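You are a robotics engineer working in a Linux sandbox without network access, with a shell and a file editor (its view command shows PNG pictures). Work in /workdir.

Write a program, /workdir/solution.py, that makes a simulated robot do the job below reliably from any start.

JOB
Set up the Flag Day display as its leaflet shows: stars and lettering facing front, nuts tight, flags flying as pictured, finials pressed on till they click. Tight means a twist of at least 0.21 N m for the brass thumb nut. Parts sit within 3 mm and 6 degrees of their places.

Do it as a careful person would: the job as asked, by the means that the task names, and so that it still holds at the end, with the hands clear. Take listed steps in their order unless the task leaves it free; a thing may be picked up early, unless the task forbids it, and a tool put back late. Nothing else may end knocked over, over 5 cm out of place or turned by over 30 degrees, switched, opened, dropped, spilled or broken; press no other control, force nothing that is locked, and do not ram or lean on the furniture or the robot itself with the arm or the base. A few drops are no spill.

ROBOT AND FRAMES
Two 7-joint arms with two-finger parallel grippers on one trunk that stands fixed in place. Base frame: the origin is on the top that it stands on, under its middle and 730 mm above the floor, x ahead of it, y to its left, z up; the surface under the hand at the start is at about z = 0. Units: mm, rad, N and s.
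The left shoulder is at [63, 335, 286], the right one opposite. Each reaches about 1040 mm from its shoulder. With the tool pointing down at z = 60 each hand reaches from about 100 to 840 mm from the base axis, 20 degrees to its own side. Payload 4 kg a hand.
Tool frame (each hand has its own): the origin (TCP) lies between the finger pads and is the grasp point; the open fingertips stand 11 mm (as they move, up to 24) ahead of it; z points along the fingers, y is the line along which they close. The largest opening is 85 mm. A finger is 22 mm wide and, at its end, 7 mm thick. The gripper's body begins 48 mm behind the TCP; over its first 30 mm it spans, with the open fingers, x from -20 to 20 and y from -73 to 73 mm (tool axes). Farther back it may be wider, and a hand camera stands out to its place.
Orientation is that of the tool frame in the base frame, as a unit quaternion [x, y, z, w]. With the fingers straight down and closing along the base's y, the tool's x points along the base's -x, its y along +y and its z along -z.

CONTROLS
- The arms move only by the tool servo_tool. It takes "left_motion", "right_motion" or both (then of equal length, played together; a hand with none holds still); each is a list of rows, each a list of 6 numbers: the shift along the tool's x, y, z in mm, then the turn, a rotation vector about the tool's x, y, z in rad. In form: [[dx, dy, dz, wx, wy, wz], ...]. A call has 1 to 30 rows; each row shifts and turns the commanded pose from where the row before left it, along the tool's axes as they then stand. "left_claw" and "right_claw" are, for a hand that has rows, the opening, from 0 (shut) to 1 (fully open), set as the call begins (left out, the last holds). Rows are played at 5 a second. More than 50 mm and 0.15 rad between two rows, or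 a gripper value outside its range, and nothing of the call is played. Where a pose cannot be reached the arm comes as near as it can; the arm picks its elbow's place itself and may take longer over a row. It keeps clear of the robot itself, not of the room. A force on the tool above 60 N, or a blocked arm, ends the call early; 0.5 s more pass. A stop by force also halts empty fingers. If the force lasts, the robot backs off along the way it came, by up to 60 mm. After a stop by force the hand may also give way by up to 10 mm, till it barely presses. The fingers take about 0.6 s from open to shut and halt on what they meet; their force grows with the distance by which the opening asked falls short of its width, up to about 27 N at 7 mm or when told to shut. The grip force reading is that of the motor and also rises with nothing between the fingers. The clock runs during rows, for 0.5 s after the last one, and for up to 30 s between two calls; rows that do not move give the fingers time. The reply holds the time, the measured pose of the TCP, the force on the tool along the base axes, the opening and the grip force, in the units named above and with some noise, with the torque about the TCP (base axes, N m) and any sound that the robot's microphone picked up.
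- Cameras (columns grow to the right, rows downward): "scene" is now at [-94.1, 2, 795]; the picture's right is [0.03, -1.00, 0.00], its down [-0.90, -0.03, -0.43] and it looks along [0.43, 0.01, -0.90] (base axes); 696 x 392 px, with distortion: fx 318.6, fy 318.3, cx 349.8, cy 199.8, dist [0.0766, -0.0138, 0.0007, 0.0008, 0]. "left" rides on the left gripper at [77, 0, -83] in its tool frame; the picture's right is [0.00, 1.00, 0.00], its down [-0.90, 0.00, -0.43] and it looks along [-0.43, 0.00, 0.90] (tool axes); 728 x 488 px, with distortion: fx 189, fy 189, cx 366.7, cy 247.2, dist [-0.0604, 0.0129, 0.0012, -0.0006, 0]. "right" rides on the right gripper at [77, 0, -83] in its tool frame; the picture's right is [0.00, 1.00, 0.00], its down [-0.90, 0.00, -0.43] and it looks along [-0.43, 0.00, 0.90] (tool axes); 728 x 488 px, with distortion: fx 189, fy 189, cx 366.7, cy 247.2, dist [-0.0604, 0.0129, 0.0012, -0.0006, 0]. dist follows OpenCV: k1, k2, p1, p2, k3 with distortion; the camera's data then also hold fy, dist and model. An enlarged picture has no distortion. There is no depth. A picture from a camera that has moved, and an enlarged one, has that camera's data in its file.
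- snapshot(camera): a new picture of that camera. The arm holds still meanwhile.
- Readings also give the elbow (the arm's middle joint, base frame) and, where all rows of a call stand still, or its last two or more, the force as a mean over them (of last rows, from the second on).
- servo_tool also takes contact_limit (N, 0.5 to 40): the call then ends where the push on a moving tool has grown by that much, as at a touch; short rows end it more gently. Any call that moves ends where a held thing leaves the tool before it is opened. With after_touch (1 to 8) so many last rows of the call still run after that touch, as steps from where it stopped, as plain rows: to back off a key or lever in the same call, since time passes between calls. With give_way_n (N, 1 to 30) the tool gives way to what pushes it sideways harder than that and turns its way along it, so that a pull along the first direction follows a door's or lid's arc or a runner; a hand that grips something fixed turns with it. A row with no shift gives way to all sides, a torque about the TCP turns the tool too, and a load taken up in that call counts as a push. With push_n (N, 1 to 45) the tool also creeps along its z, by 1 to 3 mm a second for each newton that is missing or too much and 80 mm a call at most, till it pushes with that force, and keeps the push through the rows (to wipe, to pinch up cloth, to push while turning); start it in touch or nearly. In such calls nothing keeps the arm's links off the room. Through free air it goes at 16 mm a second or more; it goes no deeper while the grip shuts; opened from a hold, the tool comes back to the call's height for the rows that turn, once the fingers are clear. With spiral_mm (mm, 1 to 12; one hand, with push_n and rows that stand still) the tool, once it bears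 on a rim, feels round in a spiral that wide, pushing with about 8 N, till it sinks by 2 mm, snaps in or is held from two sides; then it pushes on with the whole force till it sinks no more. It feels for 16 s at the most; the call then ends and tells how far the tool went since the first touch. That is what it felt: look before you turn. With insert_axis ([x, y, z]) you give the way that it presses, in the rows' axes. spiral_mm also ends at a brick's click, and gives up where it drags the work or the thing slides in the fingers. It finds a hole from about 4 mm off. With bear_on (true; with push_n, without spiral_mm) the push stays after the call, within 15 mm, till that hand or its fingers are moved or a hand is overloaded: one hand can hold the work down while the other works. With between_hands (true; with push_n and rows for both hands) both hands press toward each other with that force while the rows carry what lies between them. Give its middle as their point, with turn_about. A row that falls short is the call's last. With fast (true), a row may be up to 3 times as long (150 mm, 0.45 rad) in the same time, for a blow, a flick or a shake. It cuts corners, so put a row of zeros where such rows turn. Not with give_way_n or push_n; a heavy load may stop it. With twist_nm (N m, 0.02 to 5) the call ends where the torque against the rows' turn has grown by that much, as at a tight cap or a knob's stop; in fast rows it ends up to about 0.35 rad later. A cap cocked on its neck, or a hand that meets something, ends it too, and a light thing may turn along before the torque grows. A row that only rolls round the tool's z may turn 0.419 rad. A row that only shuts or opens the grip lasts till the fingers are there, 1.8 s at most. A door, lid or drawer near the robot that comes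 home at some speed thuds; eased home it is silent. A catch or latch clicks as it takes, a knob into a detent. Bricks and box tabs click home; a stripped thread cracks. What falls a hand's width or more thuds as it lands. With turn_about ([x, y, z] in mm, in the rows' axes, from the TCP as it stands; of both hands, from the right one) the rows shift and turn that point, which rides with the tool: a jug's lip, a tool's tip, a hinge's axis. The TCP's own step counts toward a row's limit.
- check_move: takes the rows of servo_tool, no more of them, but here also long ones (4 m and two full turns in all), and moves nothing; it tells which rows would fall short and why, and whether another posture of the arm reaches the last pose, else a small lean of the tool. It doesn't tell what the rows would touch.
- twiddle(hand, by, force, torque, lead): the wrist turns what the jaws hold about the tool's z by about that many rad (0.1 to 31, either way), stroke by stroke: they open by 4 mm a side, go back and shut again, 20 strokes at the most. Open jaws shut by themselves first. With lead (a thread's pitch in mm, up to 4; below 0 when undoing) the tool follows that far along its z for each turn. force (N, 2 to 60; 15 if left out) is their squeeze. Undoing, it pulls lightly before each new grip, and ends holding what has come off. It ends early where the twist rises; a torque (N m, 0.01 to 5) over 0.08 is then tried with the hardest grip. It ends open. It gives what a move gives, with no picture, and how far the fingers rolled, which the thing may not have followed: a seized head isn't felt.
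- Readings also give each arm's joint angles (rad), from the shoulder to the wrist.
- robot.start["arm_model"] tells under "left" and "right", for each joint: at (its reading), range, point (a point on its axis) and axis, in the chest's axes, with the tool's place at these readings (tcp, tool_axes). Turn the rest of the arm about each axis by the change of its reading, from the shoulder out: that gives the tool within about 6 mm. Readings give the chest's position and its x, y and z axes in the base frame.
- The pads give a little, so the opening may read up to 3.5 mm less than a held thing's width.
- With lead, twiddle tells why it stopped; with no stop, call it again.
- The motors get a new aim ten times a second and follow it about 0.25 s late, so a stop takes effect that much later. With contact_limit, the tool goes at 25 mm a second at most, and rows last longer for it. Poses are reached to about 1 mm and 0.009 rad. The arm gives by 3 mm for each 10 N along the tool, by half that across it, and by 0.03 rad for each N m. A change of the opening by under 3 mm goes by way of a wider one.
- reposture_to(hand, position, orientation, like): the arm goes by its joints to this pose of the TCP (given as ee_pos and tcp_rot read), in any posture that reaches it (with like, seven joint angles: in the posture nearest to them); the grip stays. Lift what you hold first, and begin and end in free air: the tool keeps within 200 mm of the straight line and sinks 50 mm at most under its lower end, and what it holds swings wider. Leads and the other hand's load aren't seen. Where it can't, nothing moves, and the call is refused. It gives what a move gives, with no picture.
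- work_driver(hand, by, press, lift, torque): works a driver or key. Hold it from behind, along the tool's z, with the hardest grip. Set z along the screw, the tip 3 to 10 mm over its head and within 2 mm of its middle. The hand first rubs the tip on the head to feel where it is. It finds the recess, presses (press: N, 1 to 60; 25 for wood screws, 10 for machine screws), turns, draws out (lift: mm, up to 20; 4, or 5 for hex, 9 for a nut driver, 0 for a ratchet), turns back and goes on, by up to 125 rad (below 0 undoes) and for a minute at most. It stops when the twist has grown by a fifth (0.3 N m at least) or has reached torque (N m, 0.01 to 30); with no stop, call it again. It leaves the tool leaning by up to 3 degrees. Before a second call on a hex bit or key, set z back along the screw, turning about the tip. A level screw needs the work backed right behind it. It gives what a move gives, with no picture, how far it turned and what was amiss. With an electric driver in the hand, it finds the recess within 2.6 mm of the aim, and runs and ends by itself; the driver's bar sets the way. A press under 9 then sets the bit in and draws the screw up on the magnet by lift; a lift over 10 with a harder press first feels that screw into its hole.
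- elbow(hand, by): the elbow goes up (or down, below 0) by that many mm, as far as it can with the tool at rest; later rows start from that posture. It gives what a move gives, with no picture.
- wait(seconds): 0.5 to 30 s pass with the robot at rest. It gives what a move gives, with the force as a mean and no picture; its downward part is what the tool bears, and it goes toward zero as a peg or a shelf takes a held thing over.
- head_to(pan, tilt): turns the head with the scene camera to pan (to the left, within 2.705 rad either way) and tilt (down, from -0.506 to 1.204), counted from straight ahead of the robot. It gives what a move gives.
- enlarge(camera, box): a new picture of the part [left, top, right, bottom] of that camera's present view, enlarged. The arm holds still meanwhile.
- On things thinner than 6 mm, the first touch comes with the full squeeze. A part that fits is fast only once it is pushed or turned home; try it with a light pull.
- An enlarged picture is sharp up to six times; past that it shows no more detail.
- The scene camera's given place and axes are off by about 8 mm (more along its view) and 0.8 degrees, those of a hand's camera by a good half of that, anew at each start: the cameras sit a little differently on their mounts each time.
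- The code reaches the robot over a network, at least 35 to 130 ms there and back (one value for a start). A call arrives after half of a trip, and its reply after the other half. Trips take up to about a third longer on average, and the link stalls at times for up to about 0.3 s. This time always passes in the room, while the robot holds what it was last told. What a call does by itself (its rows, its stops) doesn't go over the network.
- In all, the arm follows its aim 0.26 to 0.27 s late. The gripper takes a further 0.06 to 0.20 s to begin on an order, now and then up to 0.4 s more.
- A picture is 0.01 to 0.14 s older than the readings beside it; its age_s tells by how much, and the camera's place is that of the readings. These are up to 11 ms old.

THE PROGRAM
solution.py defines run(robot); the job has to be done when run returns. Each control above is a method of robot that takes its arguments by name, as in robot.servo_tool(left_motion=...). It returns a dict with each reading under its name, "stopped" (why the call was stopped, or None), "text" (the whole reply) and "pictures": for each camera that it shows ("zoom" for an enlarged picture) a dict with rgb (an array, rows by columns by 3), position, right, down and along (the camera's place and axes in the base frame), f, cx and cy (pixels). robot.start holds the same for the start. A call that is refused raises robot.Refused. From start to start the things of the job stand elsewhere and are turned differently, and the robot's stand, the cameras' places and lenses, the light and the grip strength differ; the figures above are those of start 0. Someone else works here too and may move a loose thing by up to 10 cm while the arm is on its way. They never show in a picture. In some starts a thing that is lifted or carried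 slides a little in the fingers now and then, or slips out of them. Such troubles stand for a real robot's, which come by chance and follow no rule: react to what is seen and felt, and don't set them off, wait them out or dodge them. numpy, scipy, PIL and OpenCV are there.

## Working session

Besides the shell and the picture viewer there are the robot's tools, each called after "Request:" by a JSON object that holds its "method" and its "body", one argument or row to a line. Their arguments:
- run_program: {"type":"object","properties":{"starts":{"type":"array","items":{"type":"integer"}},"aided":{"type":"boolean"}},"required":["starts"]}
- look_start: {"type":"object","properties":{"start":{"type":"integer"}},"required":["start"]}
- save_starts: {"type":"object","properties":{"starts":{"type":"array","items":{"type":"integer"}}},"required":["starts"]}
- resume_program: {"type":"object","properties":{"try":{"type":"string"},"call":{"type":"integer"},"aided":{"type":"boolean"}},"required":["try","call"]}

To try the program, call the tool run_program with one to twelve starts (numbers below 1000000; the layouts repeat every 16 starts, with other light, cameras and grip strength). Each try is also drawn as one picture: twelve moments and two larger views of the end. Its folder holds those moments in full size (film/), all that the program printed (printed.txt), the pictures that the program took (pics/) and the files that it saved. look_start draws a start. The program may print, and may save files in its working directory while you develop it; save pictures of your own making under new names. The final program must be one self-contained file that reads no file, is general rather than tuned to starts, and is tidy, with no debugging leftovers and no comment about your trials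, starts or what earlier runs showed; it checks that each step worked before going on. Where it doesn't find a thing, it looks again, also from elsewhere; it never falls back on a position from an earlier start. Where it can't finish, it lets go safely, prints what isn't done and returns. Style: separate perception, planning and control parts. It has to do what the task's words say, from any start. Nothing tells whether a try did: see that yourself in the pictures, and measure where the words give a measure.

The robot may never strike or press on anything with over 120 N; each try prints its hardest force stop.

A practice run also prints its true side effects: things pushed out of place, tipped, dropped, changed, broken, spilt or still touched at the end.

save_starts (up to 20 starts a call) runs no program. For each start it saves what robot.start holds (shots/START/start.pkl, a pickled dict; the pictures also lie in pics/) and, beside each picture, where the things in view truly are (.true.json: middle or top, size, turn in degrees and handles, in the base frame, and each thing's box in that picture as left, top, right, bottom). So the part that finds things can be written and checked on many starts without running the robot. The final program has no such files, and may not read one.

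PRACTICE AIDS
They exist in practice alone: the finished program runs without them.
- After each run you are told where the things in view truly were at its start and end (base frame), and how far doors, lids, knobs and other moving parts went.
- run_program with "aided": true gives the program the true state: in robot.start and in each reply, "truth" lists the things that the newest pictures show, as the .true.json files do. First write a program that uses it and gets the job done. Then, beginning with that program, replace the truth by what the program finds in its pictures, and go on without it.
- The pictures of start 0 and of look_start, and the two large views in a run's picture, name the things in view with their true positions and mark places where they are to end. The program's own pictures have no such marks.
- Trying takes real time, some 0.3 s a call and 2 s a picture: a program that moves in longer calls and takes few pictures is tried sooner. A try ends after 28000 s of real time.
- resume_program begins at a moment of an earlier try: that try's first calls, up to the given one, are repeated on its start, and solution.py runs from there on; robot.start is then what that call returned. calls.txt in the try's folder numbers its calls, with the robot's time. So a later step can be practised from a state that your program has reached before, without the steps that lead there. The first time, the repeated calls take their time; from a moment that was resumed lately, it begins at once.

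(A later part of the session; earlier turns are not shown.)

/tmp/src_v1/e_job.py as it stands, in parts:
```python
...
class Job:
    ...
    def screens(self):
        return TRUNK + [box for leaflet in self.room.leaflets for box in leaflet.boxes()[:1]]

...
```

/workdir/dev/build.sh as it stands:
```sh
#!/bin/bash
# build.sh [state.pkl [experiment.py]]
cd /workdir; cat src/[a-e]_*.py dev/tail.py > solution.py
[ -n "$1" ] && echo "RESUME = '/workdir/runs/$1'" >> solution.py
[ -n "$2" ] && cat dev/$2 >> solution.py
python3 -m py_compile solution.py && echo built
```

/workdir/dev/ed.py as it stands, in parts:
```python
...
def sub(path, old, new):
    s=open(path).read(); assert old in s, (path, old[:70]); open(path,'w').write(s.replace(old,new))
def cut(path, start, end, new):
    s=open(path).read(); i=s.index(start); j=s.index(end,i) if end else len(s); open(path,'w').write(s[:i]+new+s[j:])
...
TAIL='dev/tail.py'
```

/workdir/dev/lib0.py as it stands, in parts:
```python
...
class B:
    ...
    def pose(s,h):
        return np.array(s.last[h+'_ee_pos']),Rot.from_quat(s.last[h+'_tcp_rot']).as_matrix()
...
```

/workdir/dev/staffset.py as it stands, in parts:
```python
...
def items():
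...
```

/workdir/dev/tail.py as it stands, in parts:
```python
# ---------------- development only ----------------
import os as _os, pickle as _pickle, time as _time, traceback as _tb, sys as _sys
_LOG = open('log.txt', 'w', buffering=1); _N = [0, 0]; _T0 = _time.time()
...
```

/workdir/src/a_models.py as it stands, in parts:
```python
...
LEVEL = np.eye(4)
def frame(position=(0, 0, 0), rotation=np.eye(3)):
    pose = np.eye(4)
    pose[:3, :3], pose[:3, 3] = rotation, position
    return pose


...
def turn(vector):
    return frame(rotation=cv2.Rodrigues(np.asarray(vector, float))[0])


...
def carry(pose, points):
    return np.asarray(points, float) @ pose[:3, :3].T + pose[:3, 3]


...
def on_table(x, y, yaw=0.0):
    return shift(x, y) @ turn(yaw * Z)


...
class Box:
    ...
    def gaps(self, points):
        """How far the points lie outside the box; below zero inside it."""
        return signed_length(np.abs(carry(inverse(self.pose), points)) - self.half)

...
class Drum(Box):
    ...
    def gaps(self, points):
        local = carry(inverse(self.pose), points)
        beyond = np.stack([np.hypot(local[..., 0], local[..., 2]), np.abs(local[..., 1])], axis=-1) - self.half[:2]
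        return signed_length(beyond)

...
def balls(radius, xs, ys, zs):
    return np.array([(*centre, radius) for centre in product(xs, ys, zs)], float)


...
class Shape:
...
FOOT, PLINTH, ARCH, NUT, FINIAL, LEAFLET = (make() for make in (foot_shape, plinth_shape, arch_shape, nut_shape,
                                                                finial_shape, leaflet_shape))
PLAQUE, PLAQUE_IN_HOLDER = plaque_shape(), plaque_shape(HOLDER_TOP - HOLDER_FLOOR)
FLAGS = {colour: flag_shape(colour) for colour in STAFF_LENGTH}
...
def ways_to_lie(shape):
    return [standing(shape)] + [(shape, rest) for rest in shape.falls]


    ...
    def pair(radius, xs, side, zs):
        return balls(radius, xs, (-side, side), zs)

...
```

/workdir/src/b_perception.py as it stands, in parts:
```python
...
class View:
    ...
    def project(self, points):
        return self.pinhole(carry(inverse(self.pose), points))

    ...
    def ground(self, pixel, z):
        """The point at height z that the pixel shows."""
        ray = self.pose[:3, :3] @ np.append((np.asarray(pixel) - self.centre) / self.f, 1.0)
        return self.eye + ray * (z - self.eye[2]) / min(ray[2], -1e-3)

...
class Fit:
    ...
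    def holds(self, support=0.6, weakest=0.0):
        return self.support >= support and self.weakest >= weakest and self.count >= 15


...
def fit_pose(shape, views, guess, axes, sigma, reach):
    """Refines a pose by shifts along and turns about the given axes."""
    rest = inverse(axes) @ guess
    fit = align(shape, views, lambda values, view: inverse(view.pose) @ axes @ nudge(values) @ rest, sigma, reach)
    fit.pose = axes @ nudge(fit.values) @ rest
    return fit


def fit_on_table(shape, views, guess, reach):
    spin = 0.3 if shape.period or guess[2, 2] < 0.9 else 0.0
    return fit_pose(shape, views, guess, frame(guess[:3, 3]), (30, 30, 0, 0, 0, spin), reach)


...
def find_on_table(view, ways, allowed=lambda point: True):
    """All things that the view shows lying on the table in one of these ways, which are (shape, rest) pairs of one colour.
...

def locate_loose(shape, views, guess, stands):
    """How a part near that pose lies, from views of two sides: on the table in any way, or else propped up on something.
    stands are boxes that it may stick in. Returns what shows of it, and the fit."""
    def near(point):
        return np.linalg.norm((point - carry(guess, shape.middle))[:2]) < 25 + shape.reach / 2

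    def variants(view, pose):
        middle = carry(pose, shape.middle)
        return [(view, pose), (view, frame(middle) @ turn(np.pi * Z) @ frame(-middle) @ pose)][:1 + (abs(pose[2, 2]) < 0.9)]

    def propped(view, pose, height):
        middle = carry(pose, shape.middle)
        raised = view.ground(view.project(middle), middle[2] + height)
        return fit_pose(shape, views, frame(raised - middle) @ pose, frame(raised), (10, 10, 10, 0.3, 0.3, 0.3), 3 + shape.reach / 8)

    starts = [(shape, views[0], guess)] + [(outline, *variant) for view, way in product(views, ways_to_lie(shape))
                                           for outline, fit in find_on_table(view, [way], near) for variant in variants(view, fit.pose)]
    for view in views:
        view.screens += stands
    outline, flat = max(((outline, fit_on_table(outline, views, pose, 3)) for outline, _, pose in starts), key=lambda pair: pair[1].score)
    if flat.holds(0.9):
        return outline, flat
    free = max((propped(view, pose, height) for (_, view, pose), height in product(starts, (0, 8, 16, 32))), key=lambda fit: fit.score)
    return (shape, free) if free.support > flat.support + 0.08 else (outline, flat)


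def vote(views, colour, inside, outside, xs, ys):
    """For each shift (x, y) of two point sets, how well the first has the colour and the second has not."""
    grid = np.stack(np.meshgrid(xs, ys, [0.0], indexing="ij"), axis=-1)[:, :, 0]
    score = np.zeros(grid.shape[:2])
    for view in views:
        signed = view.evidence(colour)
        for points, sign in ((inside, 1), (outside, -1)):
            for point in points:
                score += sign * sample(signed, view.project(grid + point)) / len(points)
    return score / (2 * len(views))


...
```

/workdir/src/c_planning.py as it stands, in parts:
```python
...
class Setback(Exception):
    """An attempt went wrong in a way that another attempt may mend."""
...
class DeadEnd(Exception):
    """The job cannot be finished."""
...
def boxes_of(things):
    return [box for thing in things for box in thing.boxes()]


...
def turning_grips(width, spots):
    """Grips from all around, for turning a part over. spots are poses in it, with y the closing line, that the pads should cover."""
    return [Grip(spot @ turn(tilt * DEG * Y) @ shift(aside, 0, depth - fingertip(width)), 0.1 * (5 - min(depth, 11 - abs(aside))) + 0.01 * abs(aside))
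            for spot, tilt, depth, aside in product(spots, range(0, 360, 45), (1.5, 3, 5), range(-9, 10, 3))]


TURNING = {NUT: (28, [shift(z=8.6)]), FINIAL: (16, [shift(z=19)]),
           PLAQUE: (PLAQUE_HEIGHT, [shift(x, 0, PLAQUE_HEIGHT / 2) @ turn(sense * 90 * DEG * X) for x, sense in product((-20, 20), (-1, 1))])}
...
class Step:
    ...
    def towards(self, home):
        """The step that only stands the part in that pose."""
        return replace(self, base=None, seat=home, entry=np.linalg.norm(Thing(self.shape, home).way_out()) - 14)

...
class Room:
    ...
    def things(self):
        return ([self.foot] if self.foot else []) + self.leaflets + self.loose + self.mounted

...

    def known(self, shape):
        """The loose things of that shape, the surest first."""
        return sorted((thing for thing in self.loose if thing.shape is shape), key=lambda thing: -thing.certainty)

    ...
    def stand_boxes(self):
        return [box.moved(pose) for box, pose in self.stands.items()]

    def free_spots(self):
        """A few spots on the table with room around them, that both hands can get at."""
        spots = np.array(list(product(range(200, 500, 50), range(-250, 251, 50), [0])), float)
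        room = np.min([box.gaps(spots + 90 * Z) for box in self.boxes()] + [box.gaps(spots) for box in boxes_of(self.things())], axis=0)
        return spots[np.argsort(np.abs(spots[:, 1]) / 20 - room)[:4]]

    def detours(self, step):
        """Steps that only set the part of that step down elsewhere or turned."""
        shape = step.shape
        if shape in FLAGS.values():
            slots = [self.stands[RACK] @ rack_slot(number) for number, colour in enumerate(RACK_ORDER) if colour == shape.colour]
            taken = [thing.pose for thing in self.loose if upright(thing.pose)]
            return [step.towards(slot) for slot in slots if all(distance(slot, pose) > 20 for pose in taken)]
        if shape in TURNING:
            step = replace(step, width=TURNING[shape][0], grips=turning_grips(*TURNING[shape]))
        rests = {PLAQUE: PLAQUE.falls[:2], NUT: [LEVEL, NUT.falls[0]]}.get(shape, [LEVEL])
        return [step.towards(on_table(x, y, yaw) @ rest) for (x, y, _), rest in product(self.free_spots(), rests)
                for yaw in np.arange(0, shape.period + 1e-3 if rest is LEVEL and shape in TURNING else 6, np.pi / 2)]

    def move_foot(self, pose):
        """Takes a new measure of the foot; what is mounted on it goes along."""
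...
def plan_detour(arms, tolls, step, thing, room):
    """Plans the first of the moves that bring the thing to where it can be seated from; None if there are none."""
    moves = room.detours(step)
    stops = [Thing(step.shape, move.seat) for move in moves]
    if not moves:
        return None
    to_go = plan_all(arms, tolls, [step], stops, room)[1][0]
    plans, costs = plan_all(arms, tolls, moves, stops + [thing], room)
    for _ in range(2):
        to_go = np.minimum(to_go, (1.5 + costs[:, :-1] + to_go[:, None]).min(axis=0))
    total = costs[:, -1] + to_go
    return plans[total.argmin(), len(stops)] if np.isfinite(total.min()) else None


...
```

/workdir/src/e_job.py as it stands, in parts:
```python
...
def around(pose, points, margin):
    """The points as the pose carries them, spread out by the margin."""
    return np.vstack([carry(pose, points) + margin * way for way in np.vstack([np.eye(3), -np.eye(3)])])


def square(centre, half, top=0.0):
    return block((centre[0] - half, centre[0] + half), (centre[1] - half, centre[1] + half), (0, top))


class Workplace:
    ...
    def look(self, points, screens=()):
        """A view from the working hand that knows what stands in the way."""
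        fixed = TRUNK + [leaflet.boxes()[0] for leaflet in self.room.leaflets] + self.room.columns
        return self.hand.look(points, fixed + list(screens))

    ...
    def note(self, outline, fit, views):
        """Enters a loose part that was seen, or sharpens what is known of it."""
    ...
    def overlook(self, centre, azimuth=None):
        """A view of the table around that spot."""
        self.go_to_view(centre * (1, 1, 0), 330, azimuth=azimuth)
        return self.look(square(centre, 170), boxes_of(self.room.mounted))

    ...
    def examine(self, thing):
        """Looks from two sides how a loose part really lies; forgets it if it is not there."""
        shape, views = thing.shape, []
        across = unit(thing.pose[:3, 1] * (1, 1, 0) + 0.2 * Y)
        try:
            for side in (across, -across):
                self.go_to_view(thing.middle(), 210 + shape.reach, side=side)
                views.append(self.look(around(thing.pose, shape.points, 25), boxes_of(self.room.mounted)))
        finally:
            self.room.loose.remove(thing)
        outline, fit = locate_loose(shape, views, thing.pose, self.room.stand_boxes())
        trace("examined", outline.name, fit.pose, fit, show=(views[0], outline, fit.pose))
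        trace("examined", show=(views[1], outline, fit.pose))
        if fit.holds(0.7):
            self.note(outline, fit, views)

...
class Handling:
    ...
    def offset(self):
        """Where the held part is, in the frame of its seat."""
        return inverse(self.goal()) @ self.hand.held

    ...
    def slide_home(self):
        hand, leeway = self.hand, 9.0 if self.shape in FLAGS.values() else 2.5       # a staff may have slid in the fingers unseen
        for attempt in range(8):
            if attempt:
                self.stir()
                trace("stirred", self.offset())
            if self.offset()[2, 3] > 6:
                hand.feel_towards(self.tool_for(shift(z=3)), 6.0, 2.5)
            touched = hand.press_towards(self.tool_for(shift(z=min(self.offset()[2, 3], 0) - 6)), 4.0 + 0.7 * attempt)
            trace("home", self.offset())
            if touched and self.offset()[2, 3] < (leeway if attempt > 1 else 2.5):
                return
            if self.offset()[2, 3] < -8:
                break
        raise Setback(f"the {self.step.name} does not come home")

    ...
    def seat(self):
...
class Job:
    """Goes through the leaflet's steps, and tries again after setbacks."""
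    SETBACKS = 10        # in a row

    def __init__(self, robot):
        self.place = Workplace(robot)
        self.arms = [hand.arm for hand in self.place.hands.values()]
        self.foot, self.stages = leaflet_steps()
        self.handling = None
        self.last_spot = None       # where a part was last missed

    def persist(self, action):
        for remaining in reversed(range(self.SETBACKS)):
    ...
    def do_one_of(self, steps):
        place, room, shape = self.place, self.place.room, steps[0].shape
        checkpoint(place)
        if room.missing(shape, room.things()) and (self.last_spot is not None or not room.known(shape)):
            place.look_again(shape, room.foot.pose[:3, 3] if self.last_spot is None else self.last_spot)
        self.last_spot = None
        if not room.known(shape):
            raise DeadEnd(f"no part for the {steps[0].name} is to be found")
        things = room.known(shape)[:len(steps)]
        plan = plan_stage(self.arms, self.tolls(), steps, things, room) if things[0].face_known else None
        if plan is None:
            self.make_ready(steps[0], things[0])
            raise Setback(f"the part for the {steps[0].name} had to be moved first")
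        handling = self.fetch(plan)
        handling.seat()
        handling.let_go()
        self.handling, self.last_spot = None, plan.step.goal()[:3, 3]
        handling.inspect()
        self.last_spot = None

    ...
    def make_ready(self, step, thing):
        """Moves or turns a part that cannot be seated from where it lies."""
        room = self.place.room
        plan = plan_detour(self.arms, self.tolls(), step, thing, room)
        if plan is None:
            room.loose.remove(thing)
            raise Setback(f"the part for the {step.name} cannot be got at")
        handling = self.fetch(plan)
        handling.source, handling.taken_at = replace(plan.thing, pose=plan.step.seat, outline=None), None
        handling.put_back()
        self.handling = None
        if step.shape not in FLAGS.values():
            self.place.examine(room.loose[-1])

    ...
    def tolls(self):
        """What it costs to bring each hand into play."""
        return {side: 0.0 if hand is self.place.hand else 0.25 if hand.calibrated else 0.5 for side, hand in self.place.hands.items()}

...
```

```bash
cd /workdir; cat src/d_control.py; cat dev/x4.py; cat dev/exset.py; cat dev/off.py; cat /tmp/a.txt | cut -c1-170 | tail -11
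```

```text
# ======================================================================================
# Control
# ======================================================================================

STILL = [0.0] * 6


class Link:
    """Calls the robot and keeps its newest readings."""

    def __init__(self, robot):
        self.robot, self.readings = robot, dict(robot.start)
        self.clicks = 0

    def call(self, control, **arguments):
        try:
            reply = getattr(self.robot, control)(**arguments)
        except self.robot.Refused as refusal:
            raise Refusal(f"{control} was refused: {refusal}") from refusal
        self.readings.update(reply)
        self.clicks += any(sound in str(reply.get("heard")) for sound in ("snap", "click"))
        return reply


def stated_pose(picture):
    return from_axes(picture["position"], (picture["right"], picture["down"], picture["along"]))


class Camera:
    def __init__(self, link, name):
        self.link, self.name = link, name
        self.first = link.readings["pictures"][name]
        self.wood = None

    def take(self, pose, points):
        """A picture, enlarged so that it just holds the points if any are given; pose is where the camera is."""
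        if points is None:
            return self.link.call("snapshot", camera=self.name)["pictures"][self.name]
        local = carry(inverse(pose), points)
        rays = np.c_[np.clip(local[:, :2] / np.maximum(local[:, 2:], 1.0), -2, 2), np.ones(len(local))]
        lens = np.array([[self.first["f"], 0, self.first["cx"]], [0, self.first["fy"], self.first["cy"]], [0, 0, 1]])
        pixels = cv2.projectPoints(rays, np.zeros(3), np.zeros(3), lens, np.asarray(self.first["dist"], float))[0][:, 0]
        size = np.array(self.first["rgb"].shape[1::-1])
        low, high = np.clip(pixels.min(axis=0), 0, size), np.clip(pixels.max(axis=0), 0, size)
        span = size * np.clip(((high - low) / size).max(), 1 / 6, 1)
        corner = np.clip((low + high - span) / 2, 0, size - span)
        return self.link.call("enlarge", camera=self.name, box=[int(n) for n in (*corner, *(corner + span))])["pictures"]["zoom"]

    def view(self, picture, pose):
        view = View(picture, pose)
        if self.wood is None:
            self.wood = wood_colour(view)
        view.wood = self.wood
        return view


class Head:
    def __init__(self, link):
        self.link, self.camera = link, Camera(link, "scene")

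    def look(self, pan):
        self.link.call("head_to", pan=float(pan), tilt=1.05)
        picture = self.camera.take(None, None)
        return self.camera.view(picture, stated_pose(picture))


def rows_through(poses):
    """Rows of servo_tool that lead from the first pose through the others."""
    steps = [inverse(a) @ b for a, b in zip(poses, poses[1:])]
    return [[float(value) for value in (*step[:3, 3], *rotation_vector(step))] for step in steps]


def rows_between(start, goal, pace):
    """Rows for the straight way between two poses, at most pace mm each."""
    count = int(np.ceil(max(distance(start, goal) / pace, angle_between(start, goal) / 0.12, 1e-3)))
    return rows_through([blend(start, goal, share) for share in np.linspace(0, 1, count + 1)])


def rolling_rows(angle, sink=0.0, pace=0.41):
    """Rows that roll the tool about its z while it goes along it."""
    count = max(1, int(np.ceil(abs(angle) / pace)))
    return [[0.0, 0.0, float(sink / count), 0.0, 0.0, float(angle / count)]] * count


class Hand:
    """One arm with its gripper and its camera."""

    def __init__(self, link, side):
        self.link, self.side, self.camera = link, side, Camera(link, side)
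        self.arm = Arm(side, link.readings["arm_model"][side], from_axes(link.readings["chest position"], link.readings["chest axes"]))
        self.stated_mount = inverse(self.arm.forward(self.posture[None])[0][0]) @ stated_pose(self.camera.first)
        self.mount, self.calibrated = self.stated_mount, False
        self.aim = self.tool                        # the commanded pose, which rows are counted from
        self.load, self.in_hand = None, None        # the shape that is held, and its pose in the tool frame

    def reading(self, name):
        return np.array(self.link.readings[f"{self.side}_{name}"], float)

    @property
    def tool(self):
        return frame(self.reading("ee_pos"), Rotation.from_quat(self.reading("tcp_rot")).as_matrix())

    @property
    def posture(self):
        return self.reading("joint angles")

    @property
    def opening(self):
        return float(self.reading("gripper_width"))

    @property
    def held(self):
        return self.tool @ self.in_hand

    @property
    def pads(self):
        return carry(self.tool, (fingertip(self.opening) - 8) * Z)

    def bulk(self):
        return carried_bulk(self.load, self.in_hand, self.opening) if self.load else hand_balls(self.opening)

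    def load_boxes(self):
        return [box.moved(self.held) for box in self.load.boxes] if self.load else []

    def rightmost(self):
        """The least y of the arm and its hand."""
        centres, radii = self.arm.link_balls(self.posture[None])
        bulk = self.bulk()
        return min((centres[0, :, 1] - radii).min(), (carry(self.tool, bulk[:, :3])[:, 1] - bulk[:, 3]).min())

    def look(self, points=None, screens=()):
        """A view of the points. The picture's axes tell the tool's turn more finely than its reading does."""
        picture = self.camera.take(self.tool @ self.mount, points)
        tool = frame(self.reading("ee_pos"), (stated_pose(picture) @ inverse(self.stated_mount))[:3, :3])
        view = self.camera.view(picture, tool @ self.mount)
        view.tool, view.screens = tool, [box.moved(tool) for box in hand_boxes(self.opening)] + list(screens)
        return view

    def sees(self, points, across):
        """Whether the camera has the points in a near and free view that is not edge-on to the plane with that normal."""
        camera = self.tool @ self.mount
        local = carry(inverse(camera), points)
        inside = (np.abs(local[:, :2]) < local[:, 2:] * (1.3, 0.9)).all() and local[:, 2].max() < 380
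        hidden = any(box.moved(self.tool).hides(camera[:3, 3], points).any() for box in hand_boxes(self.opening))
        return inside and not hidden and abs(unit(camera[:3, 3] - points.mean(axis=0)) @ across) > 0.4

    def play(self, rows, opening=None, **options):
        """Plays rows and keeps track of the commanded pose. Returns the reply."""
        if opening is not None:
            options[f"{self.side}_claw"] = float(np.clip(opening / FULL_OPENING, 0, 1))
        reply = self.link.call("servo_tool", **{f"{self.side}_motion": rows}, **options)
        line = [self.aim]
        for row in rows:
            line += [line[-1] @ nudge(np.multiply(row, share)) for share in np.linspace(0.1, 1, 10)]
        if "push_n" in options or "give_way_n" in options or "twist_nm" in options and reply["stopped"]:
            self.aim = self.tool
        elif reply["stopped"]:
            self.aim = min(line, key=lambda pose: distance(pose, self.tool) + 100 * angle_between(pose, self.tool))
        else:
            self.aim = line[-1]
        if reply["stopped"] and not options.keys() & {"contact_limit", "push_n", "twist_nm"}:
            raise Setback(f"the {self.side} arm was stopped: {reply['stopped']}")
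        return reply

    def follow(self, poses, pace=30.0):
        """Goes straight from one of the poses to the next."""
        rows = [row for start, goal in zip([self.aim, *poses], poses) for row in rows_between(start, goal, pace)] + [STILL]
        for first in range(0, len(rows), 30):
            self.play(rows[first:first + 30])
        if distance(self.tool, poses[-1]) > 12 or angle_between(self.tool, poses[-1]) > 0.15:
            self.aim = self.tool
            raise Setback(f"the {self.side} arm fell short of its goal")

    def glide(self, goal, pace=30.0):
        self.follow([goal], pace)

    def feel_towards(self, goal, force, pace=5.0, **options):
        """Goes straight towards the pose till it is there or meets that force. Returns the reply."""
        rows = rows_between(self.aim, goal, max(pace, distance(self.aim, goal) / 28))
        return self.play(rows + [STILL], contact_limit=force, **options)

    def press_towards(self, goal, force):
        """Creeps towards the pose till that force is met. Returns whether something held the tool back."""
        return bool(self.feel_towards(goal, force, 0.8)["stopped"]) or distance(self.tool, self.aim) > 2.5

    def move_by(self, way, pace=12.0):
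        self.glide(frame(way) @ self.aim, pace)

    def swing(self, posture):
        """Goes by the joints to the posture; where that is refused, takes the tool along the same path by rows."""
        tool = self.arm.forward(posture[None])[0][0]
        try:
            reply = self.link.call("reposture_to", hand=self.side, position=tool[:3, 3].tolist(), like=posture.tolist(),
                                   orientation=Rotation.from_matrix(tool[:3, :3]).as_quat().tolist())
        except Refusal:
            return self.follow(self.arm.forward(np.linspace(self.posture, posture, 16)[1:])[0], 40.0)
        self.aim = tool
        if reply["stopped"] or distance(self.tool, tool) > 12:
            self.aim = self.tool
            raise Setback(f"the {self.side} arm did not get across: {reply['stopped']}")

    def travel(self, goal, posture, boxes):
        """Takes the tool, with what it holds, around the boxes to the pose."""
        if np.abs(posture - self.posture).max() < 0.12 and distance(self.tool, goal) < 25:
            return self.glide(goal)
        route = plan_route(self.arm, self.tool, self.posture, goal, posture, self.bulk(), boxes)
        out = self.arm.forward(route[:1])[0][0]
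        if distance(self.tool, out) > 5:
            self.glide(out)
        for stop in route[1:]:
            self.swing(stop)
        if distance(self.aim, goal) > 2:
            self.glide(goal)

    def set_fingers(self, opening):
        if abs(opening - self.opening) > 1.5:
            self.play([STILL] * 2, opening)

    def squeeze(self):
        self.play([STILL] * 3, 0.0)

    def holds(self, width):
        return width - 4.5 < self.opening < width + 2.5
def _run(robot):
    job = Job(robot); job.persist(job.place.survey); job.foot.thing = job.place.room.foot
    rng = np.random.default_rng(int(abs(job.foot.thing.pose[1, 3]) // 5) + SEED)
    def one(steps, drop=True):
        for s in steps:
            if drop: DROP[s.name] = (rng.uniform(0, 50) + 30 * (s.shape in (NUT, FINIAL, ARCH)), rng.uniform(-0.15, 0.15))
        try:
            while todo := [s for s in steps if s.thing is None]: job.persist(lambda: job.do_one_of(todo))
            return True
        except (Setback, DeadEnd) as e: trace('STOPPED', e); print('FAILED', steps[0].name, e)
    S = job.stages
    if not (one(S[0], False) and one(S[1])): return
    one(S[2]); one(S[3])
    if one(S[4], False): one([s for s in S[7] if 'white' in s.name]); one(S[5], False)
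SEED = 0
from off import *
import re,os
from cases import pose_of
def examined(prefixes,kind):
    out=[]
    for d in sorted(d for p in prefixes for d in glob.glob(f'/workdir/runs/{p}_*')):
        run=d.split('/')[-1]; ns=[]; ck=None; seen=None
        for l in open(d+'/log.txt'):
            if m:=re.match(r"(\d+) enlar",l): ns.append(int(m[1]))
            elif m:=re.match(r'# checkpoint (\d+)',l): ck=int(m[1])
            elif m:=re.match(r'\* seen \w+ <(.*?)>',l): seen=pose_of(m[1])
            elif m:=re.match(r'\* examined (\w+) <(.*?)> fit\[sup ([\d.]+)',l):
                if m[1]==kind: out.append(types.SimpleNamespace(run=run,ns=ns[-2:],ck=ck,pose=pose_of(m[2]),sup=float(m[3]),seen=seen,over=ns[-3]))
    return out
if __name__=='__main__':
    ims=[]; done={}
    for e in examined(['040'],'plaque'):
        if abs(e.pose[1,3]+30)<130 and e.pose[0,3]>320 and e.run not in done and e.run[9:] in ('0','3','4','10','11','8'):
            done[e.run]=1; print(e.run,e.ns,show(e.pose))
            for n in e.ns:
                v=load(e.run,n); ims+=[v.rgb,np.repeat((v.likeness('white')*255).astype(np.uint8)[...,None],3,2)]
    mont(ims,4)
import sys,pickle,glob,time,types
G=types.ModuleType('G'); sys.modules['G']=G
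exec(compile(''.join(open(f).read() for f in sorted(glob.glob('/workdir/src/[a-e]_*.py'))),'src','exec'),G.__dict__)
from G import *
from mont import mont
np.set_printoptions(precision=2,suppress=True,linewidth=200)
def overlay(v,items):
    im=v.rgb.copy()
    for shape,pose in items:
        pts,n,h=visible_edges(shape,inverse(v.pose)@pose,v)
        for u,hh in zip(v.project(carry(pose,pts)),h): cv2.circle(im,(int(u[0]*16),int(u[1]*16)),12,(255,255,0) if hh else (0,255,0),-1,cv2.LINE_AA,4)
    return im
def show(T): return '(%.2f %.2f %.2f yaw %.2f tilt %.2f)'%(*T[:3,3],heading(T)/DEG,np.arccos(min(1,abs(T[2,2])))/DEG)
G.trace=lambda *a,**k: None
G.checkpoint=G.trace
def load(run,n):
    d=pickle.load(open(f'/workdir/runs/{run}/v{n}.pkl','rb'))
    v=View(dict(rgb=cv2.imdecode(d['png'],1),f=d['f'],cx=d['centre'][0],cy=d['centre'][1]),d['pose']); v.wood,v.tool,v.opening,v.in_hand=d['wood'],d['tool'],d['opening'],d['in_hand']
    v.screens=[getattr(G,k)(p,h) for k,p,h in d['screens']]; return v
import json
def pic(path):
    d=json.load(open(path+'.json')); d['rgb']=cv2.imread(path+'.png')[:,:,::-1]; return d
0 p:0.4 a:0.1 ln:0.1 rn:0.1 p:1.1/30 [180]wf:0.1 [-90]rbf:0.7 [90]lbf:0.2 [-90]rrf:0.9 [116]lrf:0.7/33v flrf:0.4/30 frrf:0.2 flbf:0.0 frbf:0.1 fwf:0.1 32s
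1 p:0.4 a:0.1 ln:0.2 rn:0.1 p:1.1/30 [180]wf:0.1 [90]rbf:0.6/21 [180]lbf:0.1v [-60]rrf:0.6 [118]lrf:0.5/21 flrf:0.4/30 frrf:0.1 flbf:0.1 frbf:0.1 fwf:0.1 32s
2 p:0.4 a:0.1 ln:0.1 rn:0.2 p:1.0/30 [180]wf:0.1 [90]rbf:0.8 [180]lbf:0.1v [30]rrf:1.1 [118]lrf:0.5/21 flrf:0.4/30 frrf:0.4 flbf:0.0 frbf:0.1 fwf:0.1 31s
3 p:0.6 a:0.1 ln:0.1 rn:0.1 p:1.1/30 [180]wf:0.0 [-90]rbf:0.5 [180]lbf:0.2 [32]rrf@L:1.1/21 [90]lrf@L:0.8 flrf@L:0.6 frbf@L:1.1 frrf:1.0/30v flbf:0.5 fwf:0.1 27s
4 p:0.4 a:0.0 ln:0.1 rn:0.1 p:1.1/30 [180]wf:0.1 [-90]rbf:0.6 [180]lbf:0.1 [118]lrf:0.4/21 [-90]rrf@L:0.7 frrf@L:0.0 flbf@L:0.1 frbf@L:0.0 fwf@L:0.1 flrf:0.5 30s
5 p:0.4 a:0.1 ln:0.1 rn:0.1 p:1.1/30 [180]wf:0.1 [90]rbf:0.8 [180]lbf:0.2 [-90]rrf:1.0 [118]lrf:0.6/21v flrf:0.6/30 frrf:0.3 flbf:0.1 frbf:0.0 fwf:0.1 33s
6 p:0.3 a@L:0.8 rn@L:0.1 ln:0.3 p:1.2/30 [180]wf:0.1 [90]lbf:0.2 [-90]rbf@L:0.5 [32]rrf@L:0.6/21 [148]lrf:1.8/21 frrf:0.6 flbf:0.6/30 frbf:0.2v fwf:0.0 flrf@L:1.1/30 27s
```

```bash
cd /workdir; pgrep -af dry.py; cut -c1-200 /tmp/a.txt | tail -n +8; python3 - <<'E'
import glob,re,collections
c=collections.defaultdict(list)
for d in sorted(glob.glob('/workdir/runs/03[4-9]_*')+glob.glob('/workdir/runs/040_*')):
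    name=None;last=None
    try: L=open(d+'/log.txt').read().split('\n')
    except: continue
    for l in L:
        if m:=re.match(r'\* plan (.*?) (left|right) [\d.]+ <',l): name=m[1]
        if m:=re.match(r'\* home <(\S+) (\S+) (\S+)',l):
            if float(m[3])<-1.2: c[name.split()[-1]].append((d.split('/')[-1],float(m[3])))
for k,v in c.items(): print(k,v)
E
cat dev/ed.py; cat dev/sum.sh
```

```text
7 p:0.4 a:0.2 ln:0.1 rn:0.1 p:1.1/30 [180]wf:0.1 [-90]rbf:0.3 [180]lbf:0.1 [-90]rrf:0.4 [90]lrf:0.3v frrf:0.6/30 flbf:0.3/30 frbf:0.1 fwf:0.1 flrf@L:0.5 33s
flag [('035_start104', -5.98), ('035_start104', -11.18), ('035_start104', -5.3), ('035_start104', -10.1), ('035_start104', -6.39), ('035_start104', -12.59), ('035_start104', -5.5), ('035_start104', -11.8), ('039_start115', -3.78), ('039_start115', -3.91), ('040_start0', -6.23), ('040_start0', -8.95)]
import os; os.chdir('/workdir')
def sub(path, old, new):
    s=open(path).read(); assert old in s, (path, old[:70]); open(path,'w').write(s.replace(old,new))
def cut(path, start, end, new):
    s=open(path).read(); i=s.index(start); j=s.index(end,i) if end else len(s); open(path,'w').write(s[:i]+new+s[j:])
A,B,C,D,J=[f'src/{n}.py' for n in ('a_models','b_perception','c_planning','d_control','e_job')]
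TAIL='dev/tail.py'
#!/bin/bash
# sum.sh RUNPREFIX : a short account of each try
for d in /workdir/runs/$1_*; do echo "== $(basename $d) $(tail -1 $d/log.txt)"
awk '/^[0-9]+ /{n=$1} /^\* plan /{if(p)printf "%s:%d ",p,k; p=substr($0,8); sub(/ <.*/,"",p); gsub(/finial of the/,"F",p); gsub(/ flag/,"",p); gsub(/left/,"l",p); gsub(/right/,"r",p); gsub(/ /,"_",p); k=0} /^\* enter/{k++} /SETBACK|setback|STOPPED|MISPLACED|REFUSED|Error|heard=(thud|[^s])|searched in hand/{m=substr($0,1,110); sub(/searched in hand.*/,"searched",m); sub(/setback while seating/,"sb",m); sub(/REFUSED.*/,"REFUSED",m); if(m!=last && ++c<14) printf "\n !%s[%s] %s ", n, p, m; last=m} /^\* twist /{printf "t%s ", $NF} END{printf "%s:%d\n",p,k}' $d/log.txt; done
```

```bash
cd /workdir/dev; python3 - <<'E'
from ed import *
sub(J,'''            if touched and self.offset()[2, 3] < (leeway if attempt > 1 else 2.5):
                return
            if self.offset()[2, 3] < -8:
                break
''','''            if self.offset()[2, 3] < -2.5:      # it has slid past its seat
                break
            if touched and self.offset()[2, 3] < (leeway if attempt > 1 else 2.5):
                return
''')
cut(B,'def locate_loose','def vote','''def at_rest(shape, pose, props):
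    """Whether a part could stay in that pose: not sunk into the table, and on it or on one of the props."""
    lowest, bulk = carry(pose, shape.points)[:, 2].min(), carry(pose, shape.balls[:, :3])
    return lowest > -1.5 and (lowest < 1.5 or any((box.gaps(bulk) - shape.balls[:, 3]).min() < 3 for box in props))


def locate_loose(shape, views, guess, stands, props):
    """How a part near that pose lies, from views of two sides: on the table in any way, or else propped up.
    stands are boxes that it may stick in, props those that it may lean on. Returns what shows of it, and the fit."""
    def near(point):
        return np.linalg.norm((point - carry(guess, shape.middle))[:2]) < 25 + shape.reach / 2

    def variants(view, pose):
        middle = carry(pose, shape.middle)
        return [(view, pose), (view, frame(middle) @ turn(np.pi * Z) @ frame(-middle) @ pose)][:1 + (abs(pose[2, 2]) < 0.9)]

    def propped(view, pose, height):
        middle = carry(pose, shape.middle)
        raised = view.ground(view.project(middle), middle[2] + height)
        return fit_pose(shape, views, frame(raised - middle) @ pose, frame(raised), (10, 10, 10, 0.3, 0.3, 0.3), 3 + shape.reach / 8)

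    starts = [(shape, views[0], guess)] + [(outline, *variant) for view, way in product(views, ways_to_lie(shape))
                                           for outline, fit in find_on_table(view, [way], near) for variant in variants(view, fit.pose)]
    for view in views:
        view.screens += stands
    outline, flat = max(((outline, fit_on_table(outline, views, pose, 3)) for outline, _, pose in starts), key=lambda pair: pair[1].score)
    if flat.holds(0.9):
        return outline, flat
    fits = [propped(view, pose, height) for (_, view, pose), height in product(starts, (0, 8, 16, 32))]
    free = max((fit for fit in fits if at_rest(shape, fit.pose, props)), key=lambda fit: fit.score, default=flat)
    return (shape, free) if free.support > flat.support + 0.08 else (outline, flat)


''')
sub(J,'''        outline, fit = locate_loose(shape, views, thing.pose, self.room.stand_boxes())
''','''        props = self.room.stand_boxes() + boxes_of(self.room.things())
        outline, fit = locate_loose(shape, views, thing.pose, self.room.stand_boxes(), props)
''')
sub(J,'''        if fit.holds(0.7):
            self.note(outline, fit, views)''','''        if fit.holds(0.62):
            self.note(outline, fit, views)''')
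sub(J,'''        return self.look(square(centre, 170), boxes_of(self.room.mounted))''','''        return self.look(square(centre, 170), self.room.screens())''')
sub(J,'''views.append(self.look(around(thing.pose, shape.points, 25), boxes_of(self.room.mounted)))''','''views.append(self.look(around(thing.pose, shape.points, 25), self.room.screens()))''')
sub(C,'''    def known(self, shape):''','''    def screens(self):
        """The boxes of the tall things, which may hide a loose part."""
        return boxes_of(self.mounted + [thing for thing in self.loose if thing.shape in FLAGS.values()])

    def known(self, shape):''')
sub(C,"0.1 * (5 - min(depth, 11 - abs(aside)))","0.3 * (5 - min(depth, 11 - abs(aside)))")
sub(C,'''    def detours(self, step):
        """Steps that only set the part of that step down elsewhere or turned."""''','''    def detours(self, step, thing):
        """Steps that only set the thing, which is for that step, down elsewhere or turned."""''')
sub(C,'''        rests = {PLAQUE: PLAQUE.falls[:2], NUT: [LEVEL, NUT.falls[0]]}.get(shape, [LEVEL])
        return [step.towards(on_table(x, y, yaw) @ rest) for (x, y, _), rest in product(self.free_spots(), rests)
                for yaw in np.arange(0, shape.period + 1e-3 if rest is LEVEL and shape in TURNING else 6, np.pi / 2)]
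''','''        rests = {PLAQUE: PLAQUE.falls[:2], NUT: [LEVEL, NUT.falls[0]]}.get(shape, [LEVEL])
        rests += [rest for rest in shape.falls[shape is NUT:] if rest[2, :3] @ thing.pose[2, :3] > 0.9]
        return [step.towards(on_table(x, y, yaw) @ rest) for (x, y, _), rest in product(self.free_spots(), rests)
                for yaw in np.arange(0, shape.period + 1e-3 if abs(rest[2, 2]) > 0.9 and shape in TURNING else 6, np.pi / 2)]
''')
sub(C,"moves = room.detours(step)","moves = room.detours(step, thing)")
sub(J,'''            self.make_ready(steps[0], things[0])
            raise Setback(f"the part for the {steps[0].name} had to be moved first")
''','''            return self.make_ready(steps[0], things[0])
''')
sub(J,'''        plan = plan_detour(self.arms, self.tolls(), step, thing, room)
        if plan is None:
''','''        plan = plan_detour(self.arms, self.tolls(), step, thing, room)
        self.detours += 1
        if self.detours > self.DETOURS:
            raise DeadEnd(f"the part for the {step.name} cannot be made ready")
        if plan is None:
''')
sub(J,'''        self.handling = None
        if step.shape not in FLAGS.values():
''','''        self.handling, self.last_spot = None, plan.step.seat[:3, 3]
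        if step.shape not in FLAGS.values():
''')
sub(J,'''    SETBACKS = 10        # in a row
''','''    SETBACKS = 10       # in a row
    DETOURS = 16        # in all
''')
sub(J,'''        self.last_spot = None       # where a part was last missed
''','''        self.last_spot = None       # where a part was last missed
        self.detours = 0
''')
sub(TAIL,"import os as _os,","import warnings as _w; _w.filterwarnings('ignore', message='Gimbal')\nimport os as _os,")
E
./build.sh; sleep 200; cut -c1-200 /tmp/a.txt | tail -n +9
```

```text
built
8 p:0.4 a:0.1 ln:0.1 rn:0.1 p:1.0/30 [180]wf:0.1 [90]rbf:0.8 [180]lbf:0.2 [-60]rrf:1.0 [116]lrf:0.6/33 flrf:0.4/30 frrf:0.2 flbf:0.0 frbf:0.0 fwf:0.1 30s
9 p:0.4 a:0.1 ln:0.1 rn:0.2 p:1.0/30 [180]wf:0.1 [90]rbf:0.8 [180]lbf:0.2v [-120]rrf:0.9 [116]lrf:0.6/33 flrf:0.5/30 frrf:0.1 flbf:0.1 frbf:0.0 fwf:0.1 30s
10 p:0.4 a:0.0 ln:0.1 rn:0.1 p:1.1/30 [180]wf:0.1 [90]rbf:0.8 [180]lbf:0.2 [-60]rrf:0.8 [116]lrf:0.6/33v flrf:0.5/30 frrf:0.1 flbf:0.1 frbf:0.1 fwf:0.1 31s
11 p:0.4 a:0.1 ln:0.2 rn:0.1 p:1.1/30 [180]wf:0.1 [-90]rbf:0.4 [180]lbf:0.1 [90]lrf:0.5/33v [32]rrf@L:1.2/21 frrf@L:0.1 flbf@L:0.2 frbf@L:0.1 fwf@L:0.0 flrf:0.4 32s
12 p:0.5 a:0.1 ln:0.5 rn:0.1 p:1.1/30 [180]wf:0.1 [-90]rbf:0.7 [180]lbf:0.1v [-90]rrf:0.5 [116]lrf:0.6/33 flrf:0.4/30 frrf:0.0 flbf:0.1 frbf:0.0 fwf:0.1 32s
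13 p:0.4 a:0.1 ln:0.1 rn:0.4 p:1.5 [180]wf:0.1 [-90]rbf:0.5 [180]lbf:0.1 [-60]rrf:0.9 [90]lrf:0.3v flrf:0.5/30 frrf:0.6 frbf:0.5/30 fwf:0.3/30 flbf:0.4/30 34s
14 p:0.4 a:0.1 ln:0.1 rn:0.5 p:1.0/30 [180]wf:0.1 [90]rbf:0.8 [180]lbf:0.2 [-90]rrf:1.1v [118]lrf:0.5/21 flrf:0.7/30 frrf:0.8 flbf:0.1 frbf:0.1 fwf:0.1 32s
```

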